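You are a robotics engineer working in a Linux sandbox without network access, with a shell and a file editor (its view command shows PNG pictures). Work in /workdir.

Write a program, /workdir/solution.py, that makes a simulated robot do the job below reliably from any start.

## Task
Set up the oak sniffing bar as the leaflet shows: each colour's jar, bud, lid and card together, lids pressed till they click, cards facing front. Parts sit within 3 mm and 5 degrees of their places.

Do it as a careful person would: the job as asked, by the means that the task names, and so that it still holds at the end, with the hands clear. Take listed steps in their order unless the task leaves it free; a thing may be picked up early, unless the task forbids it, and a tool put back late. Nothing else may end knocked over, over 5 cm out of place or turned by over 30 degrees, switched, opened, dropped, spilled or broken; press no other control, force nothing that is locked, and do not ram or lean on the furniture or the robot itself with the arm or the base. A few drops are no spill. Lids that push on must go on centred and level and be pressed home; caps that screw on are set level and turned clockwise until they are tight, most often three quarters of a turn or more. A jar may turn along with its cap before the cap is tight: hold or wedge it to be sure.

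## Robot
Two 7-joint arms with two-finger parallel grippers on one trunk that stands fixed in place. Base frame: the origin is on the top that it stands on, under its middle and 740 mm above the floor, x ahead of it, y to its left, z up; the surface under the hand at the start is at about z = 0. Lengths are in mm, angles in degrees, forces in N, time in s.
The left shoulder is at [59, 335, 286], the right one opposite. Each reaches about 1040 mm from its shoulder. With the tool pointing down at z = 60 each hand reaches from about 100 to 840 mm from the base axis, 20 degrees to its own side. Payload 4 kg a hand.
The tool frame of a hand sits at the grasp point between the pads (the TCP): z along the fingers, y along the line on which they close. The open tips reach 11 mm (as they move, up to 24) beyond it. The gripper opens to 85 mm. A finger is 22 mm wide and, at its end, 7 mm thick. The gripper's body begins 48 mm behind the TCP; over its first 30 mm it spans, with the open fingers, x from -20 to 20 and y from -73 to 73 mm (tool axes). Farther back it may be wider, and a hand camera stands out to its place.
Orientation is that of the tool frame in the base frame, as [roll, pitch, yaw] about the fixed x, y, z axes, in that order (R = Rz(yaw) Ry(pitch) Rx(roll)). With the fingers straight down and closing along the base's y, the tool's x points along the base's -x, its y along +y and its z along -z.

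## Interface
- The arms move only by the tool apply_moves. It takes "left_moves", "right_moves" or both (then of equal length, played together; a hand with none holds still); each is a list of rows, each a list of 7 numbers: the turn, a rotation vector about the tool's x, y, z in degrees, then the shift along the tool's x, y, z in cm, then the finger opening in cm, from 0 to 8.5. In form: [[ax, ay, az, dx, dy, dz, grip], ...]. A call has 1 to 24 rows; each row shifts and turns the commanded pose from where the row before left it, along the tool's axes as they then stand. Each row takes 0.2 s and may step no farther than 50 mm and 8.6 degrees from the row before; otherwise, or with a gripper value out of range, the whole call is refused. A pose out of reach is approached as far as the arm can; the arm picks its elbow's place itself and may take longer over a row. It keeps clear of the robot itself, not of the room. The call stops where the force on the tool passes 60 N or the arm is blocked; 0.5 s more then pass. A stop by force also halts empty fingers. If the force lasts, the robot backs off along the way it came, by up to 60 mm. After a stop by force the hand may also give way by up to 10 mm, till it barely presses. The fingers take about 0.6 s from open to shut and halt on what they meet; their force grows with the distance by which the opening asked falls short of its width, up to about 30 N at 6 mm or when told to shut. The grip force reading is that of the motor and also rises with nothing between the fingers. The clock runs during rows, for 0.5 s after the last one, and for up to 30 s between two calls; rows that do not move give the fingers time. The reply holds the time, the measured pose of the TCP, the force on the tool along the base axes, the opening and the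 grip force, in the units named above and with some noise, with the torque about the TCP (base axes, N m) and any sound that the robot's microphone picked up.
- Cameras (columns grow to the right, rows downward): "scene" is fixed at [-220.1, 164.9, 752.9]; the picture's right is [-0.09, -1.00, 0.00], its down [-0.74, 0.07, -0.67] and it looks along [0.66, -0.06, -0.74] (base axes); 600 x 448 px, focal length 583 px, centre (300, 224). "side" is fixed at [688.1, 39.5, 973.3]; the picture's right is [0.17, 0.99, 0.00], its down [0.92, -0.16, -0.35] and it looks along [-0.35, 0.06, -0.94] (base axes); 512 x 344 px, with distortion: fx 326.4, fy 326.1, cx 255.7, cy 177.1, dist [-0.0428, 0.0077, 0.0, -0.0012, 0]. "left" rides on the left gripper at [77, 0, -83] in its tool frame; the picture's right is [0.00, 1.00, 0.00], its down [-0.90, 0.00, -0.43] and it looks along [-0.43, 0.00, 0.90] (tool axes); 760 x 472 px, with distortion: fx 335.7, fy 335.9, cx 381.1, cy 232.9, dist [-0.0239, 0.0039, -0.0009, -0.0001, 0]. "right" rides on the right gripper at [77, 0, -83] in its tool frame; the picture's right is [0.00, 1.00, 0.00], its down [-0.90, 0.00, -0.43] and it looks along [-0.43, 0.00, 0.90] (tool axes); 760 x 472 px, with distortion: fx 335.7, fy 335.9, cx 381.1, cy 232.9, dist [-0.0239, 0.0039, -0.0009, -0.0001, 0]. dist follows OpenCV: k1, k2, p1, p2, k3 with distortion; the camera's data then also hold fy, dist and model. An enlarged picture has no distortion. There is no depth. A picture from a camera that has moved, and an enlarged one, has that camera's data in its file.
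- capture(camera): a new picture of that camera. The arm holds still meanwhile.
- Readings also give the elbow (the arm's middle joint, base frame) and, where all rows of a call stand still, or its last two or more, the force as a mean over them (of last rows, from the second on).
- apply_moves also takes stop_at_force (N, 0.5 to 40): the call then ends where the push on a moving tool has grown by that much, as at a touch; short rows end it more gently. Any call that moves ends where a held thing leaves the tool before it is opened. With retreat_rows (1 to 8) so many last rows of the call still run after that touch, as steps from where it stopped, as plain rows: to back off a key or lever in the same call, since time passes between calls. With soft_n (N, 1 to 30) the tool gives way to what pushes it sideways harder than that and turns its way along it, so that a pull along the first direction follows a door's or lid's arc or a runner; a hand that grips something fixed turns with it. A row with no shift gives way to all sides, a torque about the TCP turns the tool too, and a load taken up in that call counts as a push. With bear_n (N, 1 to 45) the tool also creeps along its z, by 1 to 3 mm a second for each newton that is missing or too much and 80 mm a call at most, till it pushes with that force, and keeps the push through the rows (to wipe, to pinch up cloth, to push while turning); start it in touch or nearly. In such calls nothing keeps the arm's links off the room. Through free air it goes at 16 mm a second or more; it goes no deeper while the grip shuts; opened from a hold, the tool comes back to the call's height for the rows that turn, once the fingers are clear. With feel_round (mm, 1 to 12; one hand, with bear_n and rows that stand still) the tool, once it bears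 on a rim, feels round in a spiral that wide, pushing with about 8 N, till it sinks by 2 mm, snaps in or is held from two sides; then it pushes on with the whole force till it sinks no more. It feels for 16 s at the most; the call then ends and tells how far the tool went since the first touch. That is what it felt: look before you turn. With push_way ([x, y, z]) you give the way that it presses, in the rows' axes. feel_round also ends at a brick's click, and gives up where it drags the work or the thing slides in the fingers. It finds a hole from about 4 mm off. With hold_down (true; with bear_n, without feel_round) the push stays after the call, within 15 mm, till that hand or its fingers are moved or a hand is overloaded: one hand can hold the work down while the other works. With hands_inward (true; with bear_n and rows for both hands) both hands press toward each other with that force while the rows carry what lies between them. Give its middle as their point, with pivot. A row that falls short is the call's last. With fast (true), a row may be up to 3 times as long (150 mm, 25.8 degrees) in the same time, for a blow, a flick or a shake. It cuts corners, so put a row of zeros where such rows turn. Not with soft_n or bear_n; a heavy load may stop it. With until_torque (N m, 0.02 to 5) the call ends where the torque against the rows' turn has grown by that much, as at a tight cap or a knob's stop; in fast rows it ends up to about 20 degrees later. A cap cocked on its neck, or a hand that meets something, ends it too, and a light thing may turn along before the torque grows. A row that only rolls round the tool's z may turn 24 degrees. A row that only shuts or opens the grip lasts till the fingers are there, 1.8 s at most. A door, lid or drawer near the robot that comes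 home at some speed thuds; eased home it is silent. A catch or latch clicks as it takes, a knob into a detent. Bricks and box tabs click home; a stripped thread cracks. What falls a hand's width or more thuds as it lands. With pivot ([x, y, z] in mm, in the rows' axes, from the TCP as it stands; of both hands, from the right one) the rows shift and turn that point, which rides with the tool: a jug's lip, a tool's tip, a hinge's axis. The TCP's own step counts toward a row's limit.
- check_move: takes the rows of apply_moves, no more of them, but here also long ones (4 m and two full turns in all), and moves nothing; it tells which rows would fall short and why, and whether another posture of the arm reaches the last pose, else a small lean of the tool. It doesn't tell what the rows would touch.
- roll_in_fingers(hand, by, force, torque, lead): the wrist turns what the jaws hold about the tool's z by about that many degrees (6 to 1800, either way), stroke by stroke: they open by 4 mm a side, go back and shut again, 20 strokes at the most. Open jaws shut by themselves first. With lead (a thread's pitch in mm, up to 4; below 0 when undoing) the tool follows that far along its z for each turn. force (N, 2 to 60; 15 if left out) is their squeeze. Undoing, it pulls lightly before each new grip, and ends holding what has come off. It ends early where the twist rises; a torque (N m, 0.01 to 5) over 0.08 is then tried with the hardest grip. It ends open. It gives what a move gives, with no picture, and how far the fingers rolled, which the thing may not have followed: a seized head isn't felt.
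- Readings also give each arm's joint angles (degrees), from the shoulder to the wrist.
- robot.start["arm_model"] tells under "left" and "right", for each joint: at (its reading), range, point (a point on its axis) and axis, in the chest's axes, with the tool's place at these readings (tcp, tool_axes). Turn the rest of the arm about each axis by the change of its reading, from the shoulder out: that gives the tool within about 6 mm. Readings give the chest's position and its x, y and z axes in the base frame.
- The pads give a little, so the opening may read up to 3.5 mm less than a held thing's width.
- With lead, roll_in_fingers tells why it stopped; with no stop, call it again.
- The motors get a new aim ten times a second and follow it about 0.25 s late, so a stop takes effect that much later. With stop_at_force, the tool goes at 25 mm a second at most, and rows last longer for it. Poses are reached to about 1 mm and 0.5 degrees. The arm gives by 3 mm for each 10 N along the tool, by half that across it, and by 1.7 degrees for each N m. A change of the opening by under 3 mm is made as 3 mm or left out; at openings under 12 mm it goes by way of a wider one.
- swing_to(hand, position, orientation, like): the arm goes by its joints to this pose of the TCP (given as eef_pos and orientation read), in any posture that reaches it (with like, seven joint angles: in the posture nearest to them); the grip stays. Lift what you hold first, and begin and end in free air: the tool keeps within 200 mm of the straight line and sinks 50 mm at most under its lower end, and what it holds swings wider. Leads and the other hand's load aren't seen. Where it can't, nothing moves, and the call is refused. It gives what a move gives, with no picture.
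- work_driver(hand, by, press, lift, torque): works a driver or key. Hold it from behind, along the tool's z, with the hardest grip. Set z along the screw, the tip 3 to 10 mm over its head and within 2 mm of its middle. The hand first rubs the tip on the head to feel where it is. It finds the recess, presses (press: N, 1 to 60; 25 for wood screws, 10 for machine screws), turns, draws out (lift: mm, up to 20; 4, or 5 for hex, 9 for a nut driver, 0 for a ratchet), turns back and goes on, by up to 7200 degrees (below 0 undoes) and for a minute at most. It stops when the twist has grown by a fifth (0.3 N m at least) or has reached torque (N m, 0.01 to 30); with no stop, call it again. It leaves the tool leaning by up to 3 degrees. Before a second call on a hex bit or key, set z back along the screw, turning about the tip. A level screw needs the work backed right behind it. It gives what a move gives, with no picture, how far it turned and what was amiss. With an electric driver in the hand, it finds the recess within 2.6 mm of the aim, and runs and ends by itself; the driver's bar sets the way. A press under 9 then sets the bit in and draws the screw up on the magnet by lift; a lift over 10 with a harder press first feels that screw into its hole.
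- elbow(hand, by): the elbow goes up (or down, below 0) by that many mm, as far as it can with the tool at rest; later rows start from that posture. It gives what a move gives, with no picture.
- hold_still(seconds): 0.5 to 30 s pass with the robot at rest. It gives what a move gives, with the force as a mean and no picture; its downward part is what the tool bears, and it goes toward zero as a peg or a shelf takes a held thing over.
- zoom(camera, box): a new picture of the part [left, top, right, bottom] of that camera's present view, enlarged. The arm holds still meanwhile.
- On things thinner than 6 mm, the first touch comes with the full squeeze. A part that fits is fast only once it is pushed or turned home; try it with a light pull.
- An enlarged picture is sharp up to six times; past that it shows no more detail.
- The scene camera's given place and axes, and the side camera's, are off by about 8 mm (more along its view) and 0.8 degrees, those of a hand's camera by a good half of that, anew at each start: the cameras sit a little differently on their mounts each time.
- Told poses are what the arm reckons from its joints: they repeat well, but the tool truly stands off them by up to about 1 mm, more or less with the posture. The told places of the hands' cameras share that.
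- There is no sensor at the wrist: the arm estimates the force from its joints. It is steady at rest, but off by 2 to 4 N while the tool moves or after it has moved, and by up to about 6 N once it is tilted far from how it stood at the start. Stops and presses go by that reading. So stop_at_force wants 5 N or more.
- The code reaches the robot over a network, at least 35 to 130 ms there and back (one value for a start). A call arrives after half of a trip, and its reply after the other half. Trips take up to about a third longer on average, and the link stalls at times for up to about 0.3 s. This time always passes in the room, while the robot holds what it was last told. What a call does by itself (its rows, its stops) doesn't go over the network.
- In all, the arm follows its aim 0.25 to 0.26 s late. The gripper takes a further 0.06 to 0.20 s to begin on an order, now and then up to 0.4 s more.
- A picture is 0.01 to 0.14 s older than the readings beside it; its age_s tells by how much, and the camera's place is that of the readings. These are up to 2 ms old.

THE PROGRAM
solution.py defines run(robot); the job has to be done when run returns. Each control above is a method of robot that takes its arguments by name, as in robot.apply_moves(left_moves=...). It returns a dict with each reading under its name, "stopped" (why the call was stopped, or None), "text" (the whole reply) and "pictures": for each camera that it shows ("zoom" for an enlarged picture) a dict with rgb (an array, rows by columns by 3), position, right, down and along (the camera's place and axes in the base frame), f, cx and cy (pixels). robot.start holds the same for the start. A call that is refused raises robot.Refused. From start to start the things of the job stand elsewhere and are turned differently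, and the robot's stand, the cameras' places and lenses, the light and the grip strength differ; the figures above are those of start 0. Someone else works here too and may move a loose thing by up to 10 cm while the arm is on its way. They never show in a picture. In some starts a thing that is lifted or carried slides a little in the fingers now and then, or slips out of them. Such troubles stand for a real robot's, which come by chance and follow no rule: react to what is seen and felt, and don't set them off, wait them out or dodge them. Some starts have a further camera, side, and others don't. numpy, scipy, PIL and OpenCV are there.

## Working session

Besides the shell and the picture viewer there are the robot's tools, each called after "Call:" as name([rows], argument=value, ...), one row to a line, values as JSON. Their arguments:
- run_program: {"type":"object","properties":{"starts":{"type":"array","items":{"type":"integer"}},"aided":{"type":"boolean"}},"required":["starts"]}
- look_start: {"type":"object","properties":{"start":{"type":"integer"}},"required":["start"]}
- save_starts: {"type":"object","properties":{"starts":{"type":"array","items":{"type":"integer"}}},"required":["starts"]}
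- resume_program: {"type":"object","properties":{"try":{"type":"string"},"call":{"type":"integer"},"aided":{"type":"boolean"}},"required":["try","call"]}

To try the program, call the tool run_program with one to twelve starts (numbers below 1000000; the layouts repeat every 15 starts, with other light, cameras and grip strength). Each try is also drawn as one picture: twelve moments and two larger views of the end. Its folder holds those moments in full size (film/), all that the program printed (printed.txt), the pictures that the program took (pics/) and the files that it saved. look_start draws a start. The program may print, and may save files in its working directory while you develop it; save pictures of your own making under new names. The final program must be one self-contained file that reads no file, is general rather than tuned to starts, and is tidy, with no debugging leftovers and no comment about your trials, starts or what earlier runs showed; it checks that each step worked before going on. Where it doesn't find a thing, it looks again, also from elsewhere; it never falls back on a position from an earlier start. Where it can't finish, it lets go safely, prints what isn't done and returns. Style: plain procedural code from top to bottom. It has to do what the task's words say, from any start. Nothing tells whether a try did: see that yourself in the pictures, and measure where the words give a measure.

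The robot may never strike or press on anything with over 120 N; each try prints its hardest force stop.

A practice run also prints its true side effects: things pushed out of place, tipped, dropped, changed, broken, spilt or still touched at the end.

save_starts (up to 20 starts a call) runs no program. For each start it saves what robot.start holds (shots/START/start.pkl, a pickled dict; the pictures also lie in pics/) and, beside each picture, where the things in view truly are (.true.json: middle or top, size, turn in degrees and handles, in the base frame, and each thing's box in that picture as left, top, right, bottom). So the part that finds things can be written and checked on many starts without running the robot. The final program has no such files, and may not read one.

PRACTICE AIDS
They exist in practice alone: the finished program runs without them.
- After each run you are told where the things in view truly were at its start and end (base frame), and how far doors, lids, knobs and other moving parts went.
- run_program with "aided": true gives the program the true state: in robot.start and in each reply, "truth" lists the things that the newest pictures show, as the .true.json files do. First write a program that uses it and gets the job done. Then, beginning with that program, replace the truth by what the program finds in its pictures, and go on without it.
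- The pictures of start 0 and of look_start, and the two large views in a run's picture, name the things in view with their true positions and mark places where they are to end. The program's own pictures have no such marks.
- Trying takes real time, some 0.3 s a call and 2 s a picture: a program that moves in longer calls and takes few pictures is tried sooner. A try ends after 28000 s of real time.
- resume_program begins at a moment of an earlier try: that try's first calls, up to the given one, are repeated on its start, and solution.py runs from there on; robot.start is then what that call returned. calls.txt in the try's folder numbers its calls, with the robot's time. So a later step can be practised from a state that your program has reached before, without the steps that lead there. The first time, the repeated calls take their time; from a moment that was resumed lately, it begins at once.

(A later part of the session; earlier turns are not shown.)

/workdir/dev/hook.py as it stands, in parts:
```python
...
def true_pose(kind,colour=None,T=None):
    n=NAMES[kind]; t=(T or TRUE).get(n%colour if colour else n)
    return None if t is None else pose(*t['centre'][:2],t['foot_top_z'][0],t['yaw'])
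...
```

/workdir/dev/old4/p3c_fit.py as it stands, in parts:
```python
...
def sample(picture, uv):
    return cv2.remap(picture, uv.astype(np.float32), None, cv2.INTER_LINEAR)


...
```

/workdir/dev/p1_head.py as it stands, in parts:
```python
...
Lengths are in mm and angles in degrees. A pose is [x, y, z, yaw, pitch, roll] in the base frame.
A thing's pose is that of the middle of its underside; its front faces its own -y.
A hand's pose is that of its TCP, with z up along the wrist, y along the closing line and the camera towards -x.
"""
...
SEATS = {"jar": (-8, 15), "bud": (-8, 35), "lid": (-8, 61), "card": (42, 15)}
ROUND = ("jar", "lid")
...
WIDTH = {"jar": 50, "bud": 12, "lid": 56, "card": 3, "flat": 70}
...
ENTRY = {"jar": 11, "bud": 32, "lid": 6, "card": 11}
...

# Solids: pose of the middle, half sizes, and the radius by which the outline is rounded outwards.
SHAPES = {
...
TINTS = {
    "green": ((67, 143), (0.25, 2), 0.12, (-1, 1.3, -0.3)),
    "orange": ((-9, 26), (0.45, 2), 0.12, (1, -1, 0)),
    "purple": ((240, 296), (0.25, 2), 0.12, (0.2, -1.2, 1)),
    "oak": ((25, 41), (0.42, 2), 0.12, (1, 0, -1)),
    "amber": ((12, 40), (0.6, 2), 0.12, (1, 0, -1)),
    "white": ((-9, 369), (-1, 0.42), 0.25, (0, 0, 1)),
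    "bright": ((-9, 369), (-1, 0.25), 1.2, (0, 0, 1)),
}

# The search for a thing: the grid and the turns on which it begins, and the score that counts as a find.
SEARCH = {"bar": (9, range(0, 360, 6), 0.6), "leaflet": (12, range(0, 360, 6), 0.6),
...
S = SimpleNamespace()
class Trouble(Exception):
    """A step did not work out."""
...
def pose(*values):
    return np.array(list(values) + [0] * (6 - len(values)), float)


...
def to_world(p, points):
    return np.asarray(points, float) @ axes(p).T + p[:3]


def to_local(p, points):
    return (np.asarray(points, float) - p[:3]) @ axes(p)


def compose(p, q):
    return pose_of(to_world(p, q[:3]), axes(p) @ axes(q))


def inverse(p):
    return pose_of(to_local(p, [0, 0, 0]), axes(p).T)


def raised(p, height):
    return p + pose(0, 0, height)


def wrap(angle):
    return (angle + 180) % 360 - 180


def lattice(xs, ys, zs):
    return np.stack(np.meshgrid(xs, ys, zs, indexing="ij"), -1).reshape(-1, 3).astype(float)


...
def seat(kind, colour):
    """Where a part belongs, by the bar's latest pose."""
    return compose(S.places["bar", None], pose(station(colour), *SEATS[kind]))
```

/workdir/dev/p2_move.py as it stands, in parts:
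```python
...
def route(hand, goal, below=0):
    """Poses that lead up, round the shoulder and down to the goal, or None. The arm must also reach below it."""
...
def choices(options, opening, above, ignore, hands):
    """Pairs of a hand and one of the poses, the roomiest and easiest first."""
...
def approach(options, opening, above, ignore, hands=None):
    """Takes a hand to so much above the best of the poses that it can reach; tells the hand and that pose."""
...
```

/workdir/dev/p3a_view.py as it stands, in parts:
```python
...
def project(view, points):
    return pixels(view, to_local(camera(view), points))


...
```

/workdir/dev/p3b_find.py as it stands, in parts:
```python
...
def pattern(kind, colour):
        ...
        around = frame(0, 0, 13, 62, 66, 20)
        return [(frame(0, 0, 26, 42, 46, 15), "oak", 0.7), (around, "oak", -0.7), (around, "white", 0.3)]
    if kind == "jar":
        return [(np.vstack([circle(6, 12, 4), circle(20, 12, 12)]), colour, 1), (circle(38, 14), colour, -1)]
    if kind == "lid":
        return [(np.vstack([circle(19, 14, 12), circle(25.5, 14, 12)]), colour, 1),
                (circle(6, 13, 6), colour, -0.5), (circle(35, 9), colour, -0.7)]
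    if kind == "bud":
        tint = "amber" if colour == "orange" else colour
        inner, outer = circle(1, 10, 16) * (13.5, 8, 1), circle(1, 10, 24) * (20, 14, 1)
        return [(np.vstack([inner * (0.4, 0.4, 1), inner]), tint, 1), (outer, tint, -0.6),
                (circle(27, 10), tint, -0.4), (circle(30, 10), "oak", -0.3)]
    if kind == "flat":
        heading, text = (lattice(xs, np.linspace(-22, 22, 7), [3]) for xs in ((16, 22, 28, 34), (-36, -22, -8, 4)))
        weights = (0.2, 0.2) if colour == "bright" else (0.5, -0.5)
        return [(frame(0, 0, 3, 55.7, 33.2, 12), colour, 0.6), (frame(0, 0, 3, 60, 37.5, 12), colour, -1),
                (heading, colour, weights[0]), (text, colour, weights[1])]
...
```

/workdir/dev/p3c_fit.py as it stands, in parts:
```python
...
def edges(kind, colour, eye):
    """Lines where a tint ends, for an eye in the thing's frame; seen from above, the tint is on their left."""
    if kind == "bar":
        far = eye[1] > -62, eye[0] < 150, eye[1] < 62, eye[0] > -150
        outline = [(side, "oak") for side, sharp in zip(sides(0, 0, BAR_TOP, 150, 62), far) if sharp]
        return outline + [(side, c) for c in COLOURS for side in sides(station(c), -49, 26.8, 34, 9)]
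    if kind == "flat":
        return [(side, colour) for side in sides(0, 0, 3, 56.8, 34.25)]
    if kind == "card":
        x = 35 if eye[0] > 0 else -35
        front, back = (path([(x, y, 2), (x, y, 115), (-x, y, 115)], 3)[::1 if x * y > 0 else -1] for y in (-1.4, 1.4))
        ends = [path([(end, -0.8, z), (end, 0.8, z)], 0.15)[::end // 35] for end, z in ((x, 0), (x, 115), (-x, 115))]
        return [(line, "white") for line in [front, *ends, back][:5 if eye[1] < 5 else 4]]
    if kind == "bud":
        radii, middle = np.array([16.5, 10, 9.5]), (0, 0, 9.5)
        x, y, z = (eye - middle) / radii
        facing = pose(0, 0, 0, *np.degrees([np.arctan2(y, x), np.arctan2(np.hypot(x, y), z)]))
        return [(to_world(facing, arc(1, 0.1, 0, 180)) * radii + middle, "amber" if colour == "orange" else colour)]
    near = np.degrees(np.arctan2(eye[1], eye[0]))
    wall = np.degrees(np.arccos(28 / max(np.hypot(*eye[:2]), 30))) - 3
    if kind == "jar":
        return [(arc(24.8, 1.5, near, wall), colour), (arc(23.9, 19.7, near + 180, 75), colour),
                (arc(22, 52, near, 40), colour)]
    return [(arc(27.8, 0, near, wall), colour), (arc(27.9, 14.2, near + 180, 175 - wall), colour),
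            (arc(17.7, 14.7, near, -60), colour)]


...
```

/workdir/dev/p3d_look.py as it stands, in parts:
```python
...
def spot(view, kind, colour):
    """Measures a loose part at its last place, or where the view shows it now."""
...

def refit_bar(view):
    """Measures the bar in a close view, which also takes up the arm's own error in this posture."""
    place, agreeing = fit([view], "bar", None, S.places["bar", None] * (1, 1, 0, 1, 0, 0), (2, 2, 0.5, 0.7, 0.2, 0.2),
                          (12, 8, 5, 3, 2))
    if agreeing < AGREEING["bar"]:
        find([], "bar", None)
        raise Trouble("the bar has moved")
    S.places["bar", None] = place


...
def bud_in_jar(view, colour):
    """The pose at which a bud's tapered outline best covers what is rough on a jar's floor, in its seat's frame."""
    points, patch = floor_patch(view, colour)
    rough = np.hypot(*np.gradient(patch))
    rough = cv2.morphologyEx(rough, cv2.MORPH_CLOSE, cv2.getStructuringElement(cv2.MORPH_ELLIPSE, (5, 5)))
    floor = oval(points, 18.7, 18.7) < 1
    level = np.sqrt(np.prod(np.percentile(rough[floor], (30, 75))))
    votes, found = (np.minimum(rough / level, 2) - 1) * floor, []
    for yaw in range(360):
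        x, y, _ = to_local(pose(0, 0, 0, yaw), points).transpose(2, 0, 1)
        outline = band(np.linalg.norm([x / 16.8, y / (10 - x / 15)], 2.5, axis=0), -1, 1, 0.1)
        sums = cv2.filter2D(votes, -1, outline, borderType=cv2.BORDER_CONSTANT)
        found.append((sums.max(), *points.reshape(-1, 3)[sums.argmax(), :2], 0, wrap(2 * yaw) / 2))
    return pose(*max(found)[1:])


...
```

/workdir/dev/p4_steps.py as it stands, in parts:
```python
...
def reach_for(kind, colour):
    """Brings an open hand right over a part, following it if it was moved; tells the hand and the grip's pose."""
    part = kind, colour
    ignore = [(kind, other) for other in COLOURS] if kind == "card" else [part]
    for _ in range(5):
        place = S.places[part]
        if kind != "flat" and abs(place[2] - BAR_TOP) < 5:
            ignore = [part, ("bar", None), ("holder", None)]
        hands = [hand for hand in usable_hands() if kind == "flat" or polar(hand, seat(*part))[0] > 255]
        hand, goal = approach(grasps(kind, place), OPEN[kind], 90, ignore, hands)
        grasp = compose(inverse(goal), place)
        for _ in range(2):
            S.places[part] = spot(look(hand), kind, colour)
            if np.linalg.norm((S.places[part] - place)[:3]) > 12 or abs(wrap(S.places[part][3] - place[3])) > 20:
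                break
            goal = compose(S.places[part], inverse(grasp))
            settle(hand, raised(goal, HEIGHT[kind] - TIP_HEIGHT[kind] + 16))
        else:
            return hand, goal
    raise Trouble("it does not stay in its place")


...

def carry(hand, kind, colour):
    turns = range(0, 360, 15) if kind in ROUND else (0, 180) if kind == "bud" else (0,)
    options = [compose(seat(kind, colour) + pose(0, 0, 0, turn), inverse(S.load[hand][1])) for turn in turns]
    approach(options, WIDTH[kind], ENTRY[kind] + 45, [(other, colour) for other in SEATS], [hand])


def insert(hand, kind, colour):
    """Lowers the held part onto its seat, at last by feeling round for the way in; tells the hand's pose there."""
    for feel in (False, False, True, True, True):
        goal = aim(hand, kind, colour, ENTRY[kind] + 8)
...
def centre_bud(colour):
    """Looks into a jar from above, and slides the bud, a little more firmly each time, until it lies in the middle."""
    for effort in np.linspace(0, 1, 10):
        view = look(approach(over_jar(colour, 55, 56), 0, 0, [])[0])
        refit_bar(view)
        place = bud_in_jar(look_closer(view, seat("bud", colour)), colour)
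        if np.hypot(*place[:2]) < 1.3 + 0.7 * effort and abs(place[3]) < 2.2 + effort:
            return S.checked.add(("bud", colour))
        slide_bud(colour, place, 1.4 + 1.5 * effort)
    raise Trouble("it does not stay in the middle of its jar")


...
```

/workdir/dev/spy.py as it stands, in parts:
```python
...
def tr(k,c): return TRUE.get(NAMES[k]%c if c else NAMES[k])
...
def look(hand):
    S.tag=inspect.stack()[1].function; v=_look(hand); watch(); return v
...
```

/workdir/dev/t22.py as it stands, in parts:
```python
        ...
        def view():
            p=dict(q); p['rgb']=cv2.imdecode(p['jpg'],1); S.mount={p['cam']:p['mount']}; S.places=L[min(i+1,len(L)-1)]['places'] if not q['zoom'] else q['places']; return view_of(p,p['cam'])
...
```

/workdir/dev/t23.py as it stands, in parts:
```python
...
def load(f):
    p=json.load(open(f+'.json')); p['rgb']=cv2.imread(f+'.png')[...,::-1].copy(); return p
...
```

```bash
cd /workdir && ls && ls -t runs 2>/dev/null | head; ls dev/*.png | head -50; cat dev/t26.py; cat dev/t27.py; cat dev/hook.py dev/spy.py; cat dev/judge.py
```

```text
dev
pics
runs
shots
solution.py
start0
099_start7
098_start78
097_start73
097_start78
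097_start79
097_start74
097_start83
097_start76
097_start82
097_start72
dev/m1.png
dev/m2.png
import sys,pickle,glob; sys.path.insert(0,'/workdir')
import numpy as np, cv2
from solution import *
import solution as s
D=[]
for run in sorted(glob.glob('runs/07[25]*/log.pkl')+glob.glob('runs/095*/log.pkl')):
    L=pickle.load(open(run,'rb'))
    for i,q in enumerate(L[:-1]):
        if q['tag']!='reach_for' or q['zoom']: continue
        for c in COLOURS:
            if ('bud',c) in q['places'] and np.hypot(*(q['places']['bud',c]-q['hand'])[:2])<(12+abs(q['hand'][4])*2.2) and 25<q['gap']<36:
                if min(COLOURS,key=lambda k:np.hypot(*(q['places'].get(('bud',k),pose(999))-q['hand'])[:2]))!=c: continue
                p=dict(q); p['rgb']=cv2.imdecode(p['jpg'],1); S.mount={p['cam']:p['mount']}; S.places=q['places']; S.done=q['done']; v=view_of(p,p['cam'])
                try: P=spot(v,'bud',c)
                except Trouble: continue
                t=q['truth'][c+' bud']; g=lattice(np.arange(-24,24.1,.5),np.arange(-16,16.1,.5),[9.5]).reshape(97,65,3)
                uv=project(v,to_world(P,g))
                D.append(dict(run=run[5:-8],c=c,z=q['hand'][2],pitch=q['hand'][4],tilt=t['tilt'],rev=abs(wrap(t['yaw']-P[3]))>90,eye=to_local(P,camera(v)[:3]),rgb=sample(v.soft,uv),m=sample(v.tints[...,list(TINTS).index('amber' if c=='orange' else c)],uv)))
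pickle.dump(D,open('dev/t26.pkl','wb')); print(len(D))
import pickle,numpy as np,cv2
D=pickle.load(open('dev/t26.pkl','rb')); x=np.arange(-24,24.1,.5); ims=[]; R=[]
for d in D:
    w=d['m'].sum(1)*.5; mid=np.average(x,weights=w); u=x-mid
    sk=np.average(u**3,weights=w)/np.average(u**2,weights=w)**1.5
    tp=np.interp(mid-9,x,np.convolve(w,np.ones(11)/11,'same'))-np.interp(mid+9,x,np.convolve(w,np.ones(11)/11,'same'))
    sg=-1 if d['rev'] else 1; R.append((sk*sg,tp*sg,d['eye'][0]*sg>0,d['z']>95,d['tilt']>20))
    im=(np.clip(np.hstack([d['rgb']*.6,np.dstack([d['m']]*3)]),0,1)*255).astype(np.uint8)[...,::-1]; ims.append(im[::sg,::1])
R=np.array(R,float); np.set_printoptions(precision=2,suppress=True)
for hi in (0,1):
    for e in (0,1):
        m=(R[:,2]==e)&(R[:,3]==hi)&(R[:,4]==0); print('high',hi,'eye at tip',e,m.sum(),R[m,:2].mean(0),R[m,:2].min(0),R[m,:2].max(0))
print(R[R[:,4]==1])
ims=ims[::3][:36]; cv2.imwrite('dev/m1.png',np.vstack([np.hstack(ims[i:i+9]) for i in range(0,36,9)]))


import pickle, time, inspect
np.set_printoptions(suppress=True,precision=2,linewidth=200)
LOG=[]; CALLS=[]; TRUE={}; COUNT={}
_command=command
def command(name,**a):
    r=_command(name,**a); COUNT[name]=COUNT.get(name,0)+1; COUNT['n']=COUNT.get('n',0)+1
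    for t in r.get('truth') or []: TRUE[t['name']]=t
    if name in('capture','zoom'):
        p=dict(r['pictures'][a['camera'] if name=='capture' else 'zoom']); h=a['camera']
        p.update(cam=h,tag=getattr(S,'tag',''),zoom=name=='zoom',truth=dict(TRUE),n=COUNT['n'],mount=getattr(S,'mount',{}).get(h),places=dict(S.places),done=set(S.done))
        if h in SIDE: p.update(hand=hand_pose(h),gap=reading(h,'finger_gap'),load=S.load[h])
        p['jpg']=cv2.imencode('.jpg',p.pop('rgb'),[cv2.IMWRITE_JPEG_QUALITY,97,cv2.IMWRITE_JPEG_SAMPLING_FACTOR,cv2.IMWRITE_JPEG_SAMPLING_FACTOR_444])[1]
        LOG.append(p)
    h=getattr(S,'active','right'); R=S.readings
    CALLS.append('%d %s %s %s gap %.1f/%.1f ask %.1f F%s q%s %s %s %s'%(COUNT['n'],'<'.join(f.function for f in inspect.stack(0)[2:6]),h[0],hand_pose(h).round(1),reading(h,'finger_gap'),reading(h,'finger_force'),S.opening[h],reading(h,'ft_force'),[int(q) for q in reading(h,'joint angles')],(r.get('stopped') or '')[:60],r.get('heard') or '',r['text'][:150].replace('\n',' ') if name=='check_move' else ''))
    if name=='check_move': S.why=r['text']
    elif r.get('stopped') and ('stop_at_force' not in a or 'left the' in r['stopped']) and (any(S.load.values()) or 'left the' not in r['stopped']): print('  !! stopped',COUNT['n'],r['stopped'][:70])
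    if r.get('heard') not in(None,'snap'): print('  heard',COUNT['n'],r['heard'])
    return r
NAMES={'jar':'%s sniffing jar','bud':'%s bud','lid':'%s lens lid','card':'%s name card','bar':'oak jar bar','holder':'card holder','leaflet':'leaflet'}
def true_pose(kind,colour=None,T=None):
    n=NAMES[kind]; t=(T or TRUE).get(n%colour if colour else n)
    return None if t is None else pose(*t['centre'][:2],t['foot_top_z'][0],t['yaw'])
def save_log(): pickle.dump(LOG,open('log.pkl','wb')); open('trace.txt','w').write('\n'.join(CALLS))


import inspect
OUT=[]
def say(*a): OUT.append(' '.join(str(x) for x in a))
def note(*a): print('TROUBLE',COUNT['n'],*a); say('TROUBLE',COUNT['n'],*a)
def tr(k,c): return TRUE.get(NAMES[k]%c if c else NAMES[k])
def off(k,c):
    t=tr(k,c)
    if not t or true_pose('bar') is None: return None
    s=compose(true_pose('bar'),pose(station(c),*SEATS[k])); d=to_local(s,t['centre'])-[0,0,HEIGHT[k]/2]
    return d,wrap(2*(t['yaw']-s[3]))/2,t['tilt']
def fmt(o): return '?' if o is None else '%.0f,%.0f,%.0f y%d t%d'%(*o[0],o[1],o[2])
LAST={}
def watch():
    for n,t in TRUE.items():
        o=LAST.get(n)
        if o and (np.linalg.norm(np.subtract(o['centre'],t['centre']))>3.5 or abs(wrap(o['yaw']-t['yaw']))>6) and n!=getattr(S,'cur','') and ('name card' not in n or np.linalg.norm(np.subtract(o['centre'],t['centre']))>11):
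            print('  MOVED',COUNT['n'],n,'by %.0f'%np.linalg.norm(np.subtract(o['centre'],t['centre'])),'z%d t%d'%(t['centre'][2],t['tilt']))
        LAST[n]=t
_look=look
def look(hand):
    S.tag=inspect.stack()[1].function; v=_look(hand); watch(); return v
_survey=survey
def survey():
    _survey()
    for (k,c),p in S.places.items():
        t=true_pose(k,c)
        if t is not None and (np.linalg.norm((p-t)[:2])>9 or k in('bar','card') and abs(wrap(p[3]-t[3]))>5): say('  survey',k,c,(p-t)[:4].round(0))
    say('survey pictures',COUNT['capture'])
_unwind=unwind
def unwind(hand):
    if inspect.stack()[1].function!='survey': print('  unwind',COUNT['n'],inspect.stack()[2].function,hand)
    _unwind(hand)
_kh=keeps_hold
def keeps_hold(hand):
    f=reading(hand,'finger_force'); r=_kh(hand); S.info='a%.1f f%.1f p%d f%.1f'%(S.opening[hand],f,hand_pose(hand)[4],reading(hand,'finger_force')); say('grip',COUNT['n'],S.info); return r
_fetch=fetch
def fetch(k,c):
    S.info=''; S.cur=''; h=_fetch(k,c); S.cur=NAMES[k]%c if k in NAMES else ''; say('fetched',k,c,h,COUNT['n']); return h
_lower=lower
def lower(hand,z,force,step=4):
    r=_lower(hand,z,force,step)
    if inspect.stack()[1].function.startswith('insert'):
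        say('entry',COUNT['n'],S.load[hand][0],round(r,1))
        if S.load[hand][0]=='bud': S.info+=' f%.1f'%reading(hand,'finger_force')
        if r>=(4 if S.load[hand][0]=='bud' else 4+ENTRY[S.load[hand][0]]/2): print('  blocked',COUNT['n'],S.load[hand][0],round(r,1))
    return r
_sits=sits
def sits(v,k,c):
    r=None
    try:
        r=_sits(v,k,c); return r
    finally:
        o=off(k,c)
        if not r or o and abs(o[0]).max()>2.3: print(k,c[0],fmt(o),COUNT['n'],'' if r else 'REDO')
_holds_bud=holds_bud
def holds_bud(v,c):
    r=_holds_bud(v,c); o=off('bud',c); far=o and np.abs(o[0]).max()>25
    if r or not far or inspect.stack()[1].function=='set_up': (say if r else print)('bud',c[0],fmt(o),S.info,'' if r else 'NOT SEEN')
    return r
_bij=bud_in_jar
def bud_in_jar(v,c):
    r=_bij(v,c); LOG[-2]['tag']='top '+c; o=off('bud',c)
    S.line=getattr(S,'line','')+' [%.1f y%d|%s]'%(np.hypot(*r[:2]),r[3],'%.1f y%d'%(np.hypot(*o[0][:2]),round(o[1])) if o else '?'); return r
_cb=centre_bud
def centre_bud(c):
    S.line=''; S.cur=NAMES['bud']%c
    try: _cb(c)
    finally: print('C',c[0],S.line,'t%d'%tr('bud',c)['tilt'] if tr('bud',c) else '')
_su=top_offset
CARDS=[]
def top_offset(v,c):
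    r=_su(v,c); o=off('card',c)
    say('card',c,COUNT['n'],'%.1f'%r,fmt(o))
    CARDS.append(c[0]+'%.0f '%r if abs(r)<4.6 else c[0])
    if o and abs(r)<4.6 and o[2]>2: print('  CARD?',OUT[-1])
    return r
_fh=free_hand
def free_hand(): print('   at',COUNT['n']); _fh()
_run=run
def run(robot):
    for t in robot.start.get('truth',[]): TRUE[t['name']]=t
    try: _run(robot)
    finally:
        save_log(); open('said.txt','w').write('\n'.join(OUT)); print(''.join(CARDS)); print(COUNT['n'],S.readings['clock'])
import sys,numpy as np
# line: start bar(x y yaw) then per colour: jar(x y) bud(x y yaw) card(x y yaw); lids share the jar's x, y
for line in open(sys.argv[1]):
    v=list(map(float,line.split())); s=int(v[0]); bx,by,a=v[1:4]; c,n=np.cos(np.radians(a)),np.sin(np.radians(a)); out=[]; worst=[0,0]
    for i in range(3):
        w=v[4+8*i:12+8*i]; t=''
        for k,x,y,yaw,y0 in(('j',w[0],w[1],a,-8),('b',*w[2:5],-8),('c',*w[5:8],42)):
            dx,dy=c*(x-bx)+n*(y-by)-(i-1)*96,-n*(x-bx)+c*(y-by)-y0; d=np.hypot(dx,dy); r=(yaw-a+90)%180-90 if k=='b' else (yaw-a+180)%360-180
            worst=[max(worst[0],d),max(worst[1],abs(r))]; t+=' %s%.1f'%(k,d)+('/%d'%r if k!='j' else '')+('!' if d>2.6 or abs(r)>4 else '')
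        out.append(t)
    print(s,'|'.join(out),' worst %.1f mm %d deg'%tuple(worst))
```

View /workdir/start0/pics/000_scene.png

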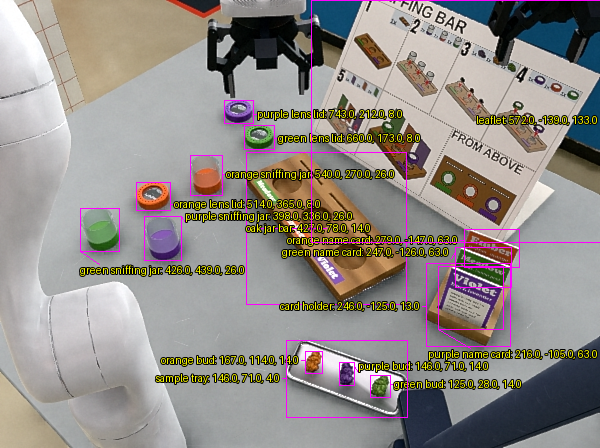

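```bash
cd /workdir && python3 - <<'EOF'
import re
def sub(f,a,b):
    s=open(f).read(); assert s.count(a)==1,(f,a,s.count(a)); open(f,'w').write(s.replace(a,b))
sub('dev/p1_head.py','''    "bright": ((-9, 369), (-1, 0.25), 1.2, (0, 0, 1)),
}
''','''    "bright": ((-9, 369), (-1, 0.25), 1.2, (0, 0, 1)),
}
BUD_TINTS = {"green": "green", "orange": "amber", "purple": "purple"}
''')
sub('dev/p1_head.py','''its front faces its own -y.
''','''its front faces its own -y, a bud's narrow end its +x.
''')
sub('dev/p3b_find.py','''tint = "amber" if colour == "orange" else colour''','''tint = BUD_TINTS[colour]''')
sub('dev/p3c_fit.py','''"amber" if colour == "orange" else colour)]''','''BUD_TINTS[colour])]''')
sub('dev/p3d_look.py','''def refit_bar(view):''','''def points_backwards(view, colour, place):
    """Whether the narrow end of a bud that lies at this place points to the place's -x."""
    along = np.arange(-24, 24.1, 0.5)
    points = to_world(place, lattice(along, np.arange(-16, 16.1, 0.5), [9.5])).reshape(len(along), -1, 3)
    widths = sample(view.tints[..., list(TINTS).index(BUD_TINTS[colour])], project(view, points)).sum(1) + 1e-6
    return widths @ (along - np.average(along, weights=widths)) ** 3 < 0


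def refit_bar(view):''')
sub('dev/p3d_look.py','''        x, y, _ = to_local(pose(0, 0, 0, yaw), points).transpose(2, 0, 1)''','''        x, y, _ = to_local(pose(0, 0, 0, yaw + BUD_OUTLINE_SKEW), points).transpose(2, 0, 1)''')
sub('dev/p1_head.py','''# Solids: pose''','''# The turn of a bud's lumpy outline, seen from above, against its long axis.
BUD_OUTLINE_SKEW = -1

# Solids: pose''')
sub('dev/p4_steps.py','''        grasp = compose(inverse(goal), place)
        for _ in range(2):
            S.places[part] = spot(look(hand), kind, colour)
''','''        grasp, views = compose(inverse(goal), place), []
        for _ in range(2):
            views.append(look(hand))
            S.places[part] = spot(views[-1], kind, colour)
''')
sub('dev/p4_steps.py','''        else:
            return hand, goal
    raise Trouble("it does not stay in its place")''','''        else:
            if kind == "bud" and points_backwards(views[0], colour, S.places[part]):
                S.places[part][3] += 180
            return hand, goal
    raise Trouble("it does not stay in its place")''')
sub('dev/p4_steps.py','''def carry(hand, kind, colour):
    turns = range(0, 360, 15) if kind in ROUND else (0, 180) if kind == "bud" else (0,)
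    options = [compose(seat(kind, colour) + pose(0, 0, 0, turn), inverse(S.load[hand][1])) for turn in turns]
    approach(options, WIDTH[kind], ENTRY[kind] + 45, [(other, colour) for other in SEATS], [hand])
''','''def carry(hand, kind, colour):
    """Takes the held part over its seat; a bud goes there end for end only if the arm cannot turn it the right way."""
    turns = range(0, 360, 15) if kind in ROUND else (0, 180) if kind == "bud" else (0,)
    options = [compose(seat(kind, colour) + pose(0, 0, 0, turn), inverse(S.load[hand][1])) for turn in turns]
    above, ignore = ENTRY[kind] + 45, [(other, colour) for other in SEATS]
    if kind == "bud" and choices(options[:1], WIDTH[kind], above, ignore, [hand]):
        options = options[:1] if route(hand, raised(options[0], above), above) else options
    approach(options, WIDTH[kind], above, ignore, [hand])
''')
sub('dev/p4_steps.py','''abs(place[3]) < 2.2 + effort:''','''abs(place[3]) < 1.5 + 1.5 * effort:''')
sub('dev/spy.py','''    finally: print('C',c[0],S.line,'t%d'%tr('bud',c)['tilt'] if tr('bud',c) else '')''','''    finally: print('C',c[0],S.line,'t%d'%tr('bud',c)['tilt']+(' REV' if abs(wrap(tr('bud',c)['yaw']-true_pose('bar')[3]))>90 else '') if tr('bud',c) else '')''')
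EOF
sh dev/mk.sh; diff <(cat dev/old6/p[1-4]*.py) <(cat dev/p[1-4]*.py); awk 'length>120' dev/p[1-4]*.py
```

```text
4c4
< A thing's pose is that of the middle of its underside; its front faces its own -y.
---
> A thing's pose is that of the middle of its underside; its front faces its own -y, a bud's narrow end its +x.
36a37,39
> # The turn of a bud's lumpy outline, seen from above, against its long axis.
> BUD_OUTLINE_SKEW = -1
> 
65a69
> BUD_TINTS = {"green": "green", "orange": "amber", "purple": "purple"}
485c489
<         tint = "amber" if colour == "orange" else colour
---
>         tint = BUD_TINTS[colour]
605c609
<         return [(to_world(facing, arc(1, 0.1, 0, 180)) * radii + middle, "amber" if colour == "orange" else colour)]
---
>         return [(to_world(facing, arc(1, 0.1, 0, 180)) * radii + middle, BUD_TINTS[colour])]
840a845,852
> def points_backwards(view, colour, place):
>     """Whether the narrow end of a bud that lies at this place points to the place's -x."""
>     along = np.arange(-24, 24.1, 0.5)
>     points = to_world(place, lattice(along, np.arange(-16, 16.1, 0.5), [9.5])).reshape(len(along), -1, 3)
>     widths = sample(view.tints[..., list(TINTS).index(BUD_TINTS[colour])], project(view, points)).sum(1) + 1e-6
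>     return widths @ (along - np.average(along, weights=widths)) ** 3 < 0
> 
> 
893c905
<         x, y, _ = to_local(pose(0, 0, 0, yaw), points).transpose(2, 0, 1)
---
>         x, y, _ = to_local(pose(0, 0, 0, yaw + BUD_OUTLINE_SKEW), points).transpose(2, 0, 1)
986c998
<         grasp = compose(inverse(goal), place)
---
>         grasp, views = compose(inverse(goal), place), []
988c1000,1001
<             S.places[part] = spot(look(hand), kind, colour)
---
>             views.append(look(hand))
>             S.places[part] = spot(views[-1], kind, colour)
993a1007,1008
>             if kind == "bud" and points_backwards(views[0], colour, S.places[part]):
>                 S.places[part][3] += 180
1136a1152
>     """Takes the held part over its seat; a bud goes there end for end only if the arm cannot turn it the right way."""
1139c1155,1158
<     approach(options, WIDTH[kind], ENTRY[kind] + 45, [(other, colour) for other in SEATS], [hand])
---
>     above, ignore = ENTRY[kind] + 45, [(other, colour) for other in SEATS]
>     if kind == "bud" and choices(options[:1], WIDTH[kind], above, ignore, [hand]):
>         options = options[:1] if route(hand, raised(options[0], above), above) else options
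>     approach(options, WIDTH[kind], above, ignore, [hand])
1226c1245
<         if np.hypot(*place[:2]) < 1.3 + 0.7 * effort and abs(place[3]) < 2.2 + effort:
---
>         if np.hypot(*place[:2]) < 1.3 + 0.7 * effort and abs(place[3]) < 1.5 + 1.5 * effort:
```

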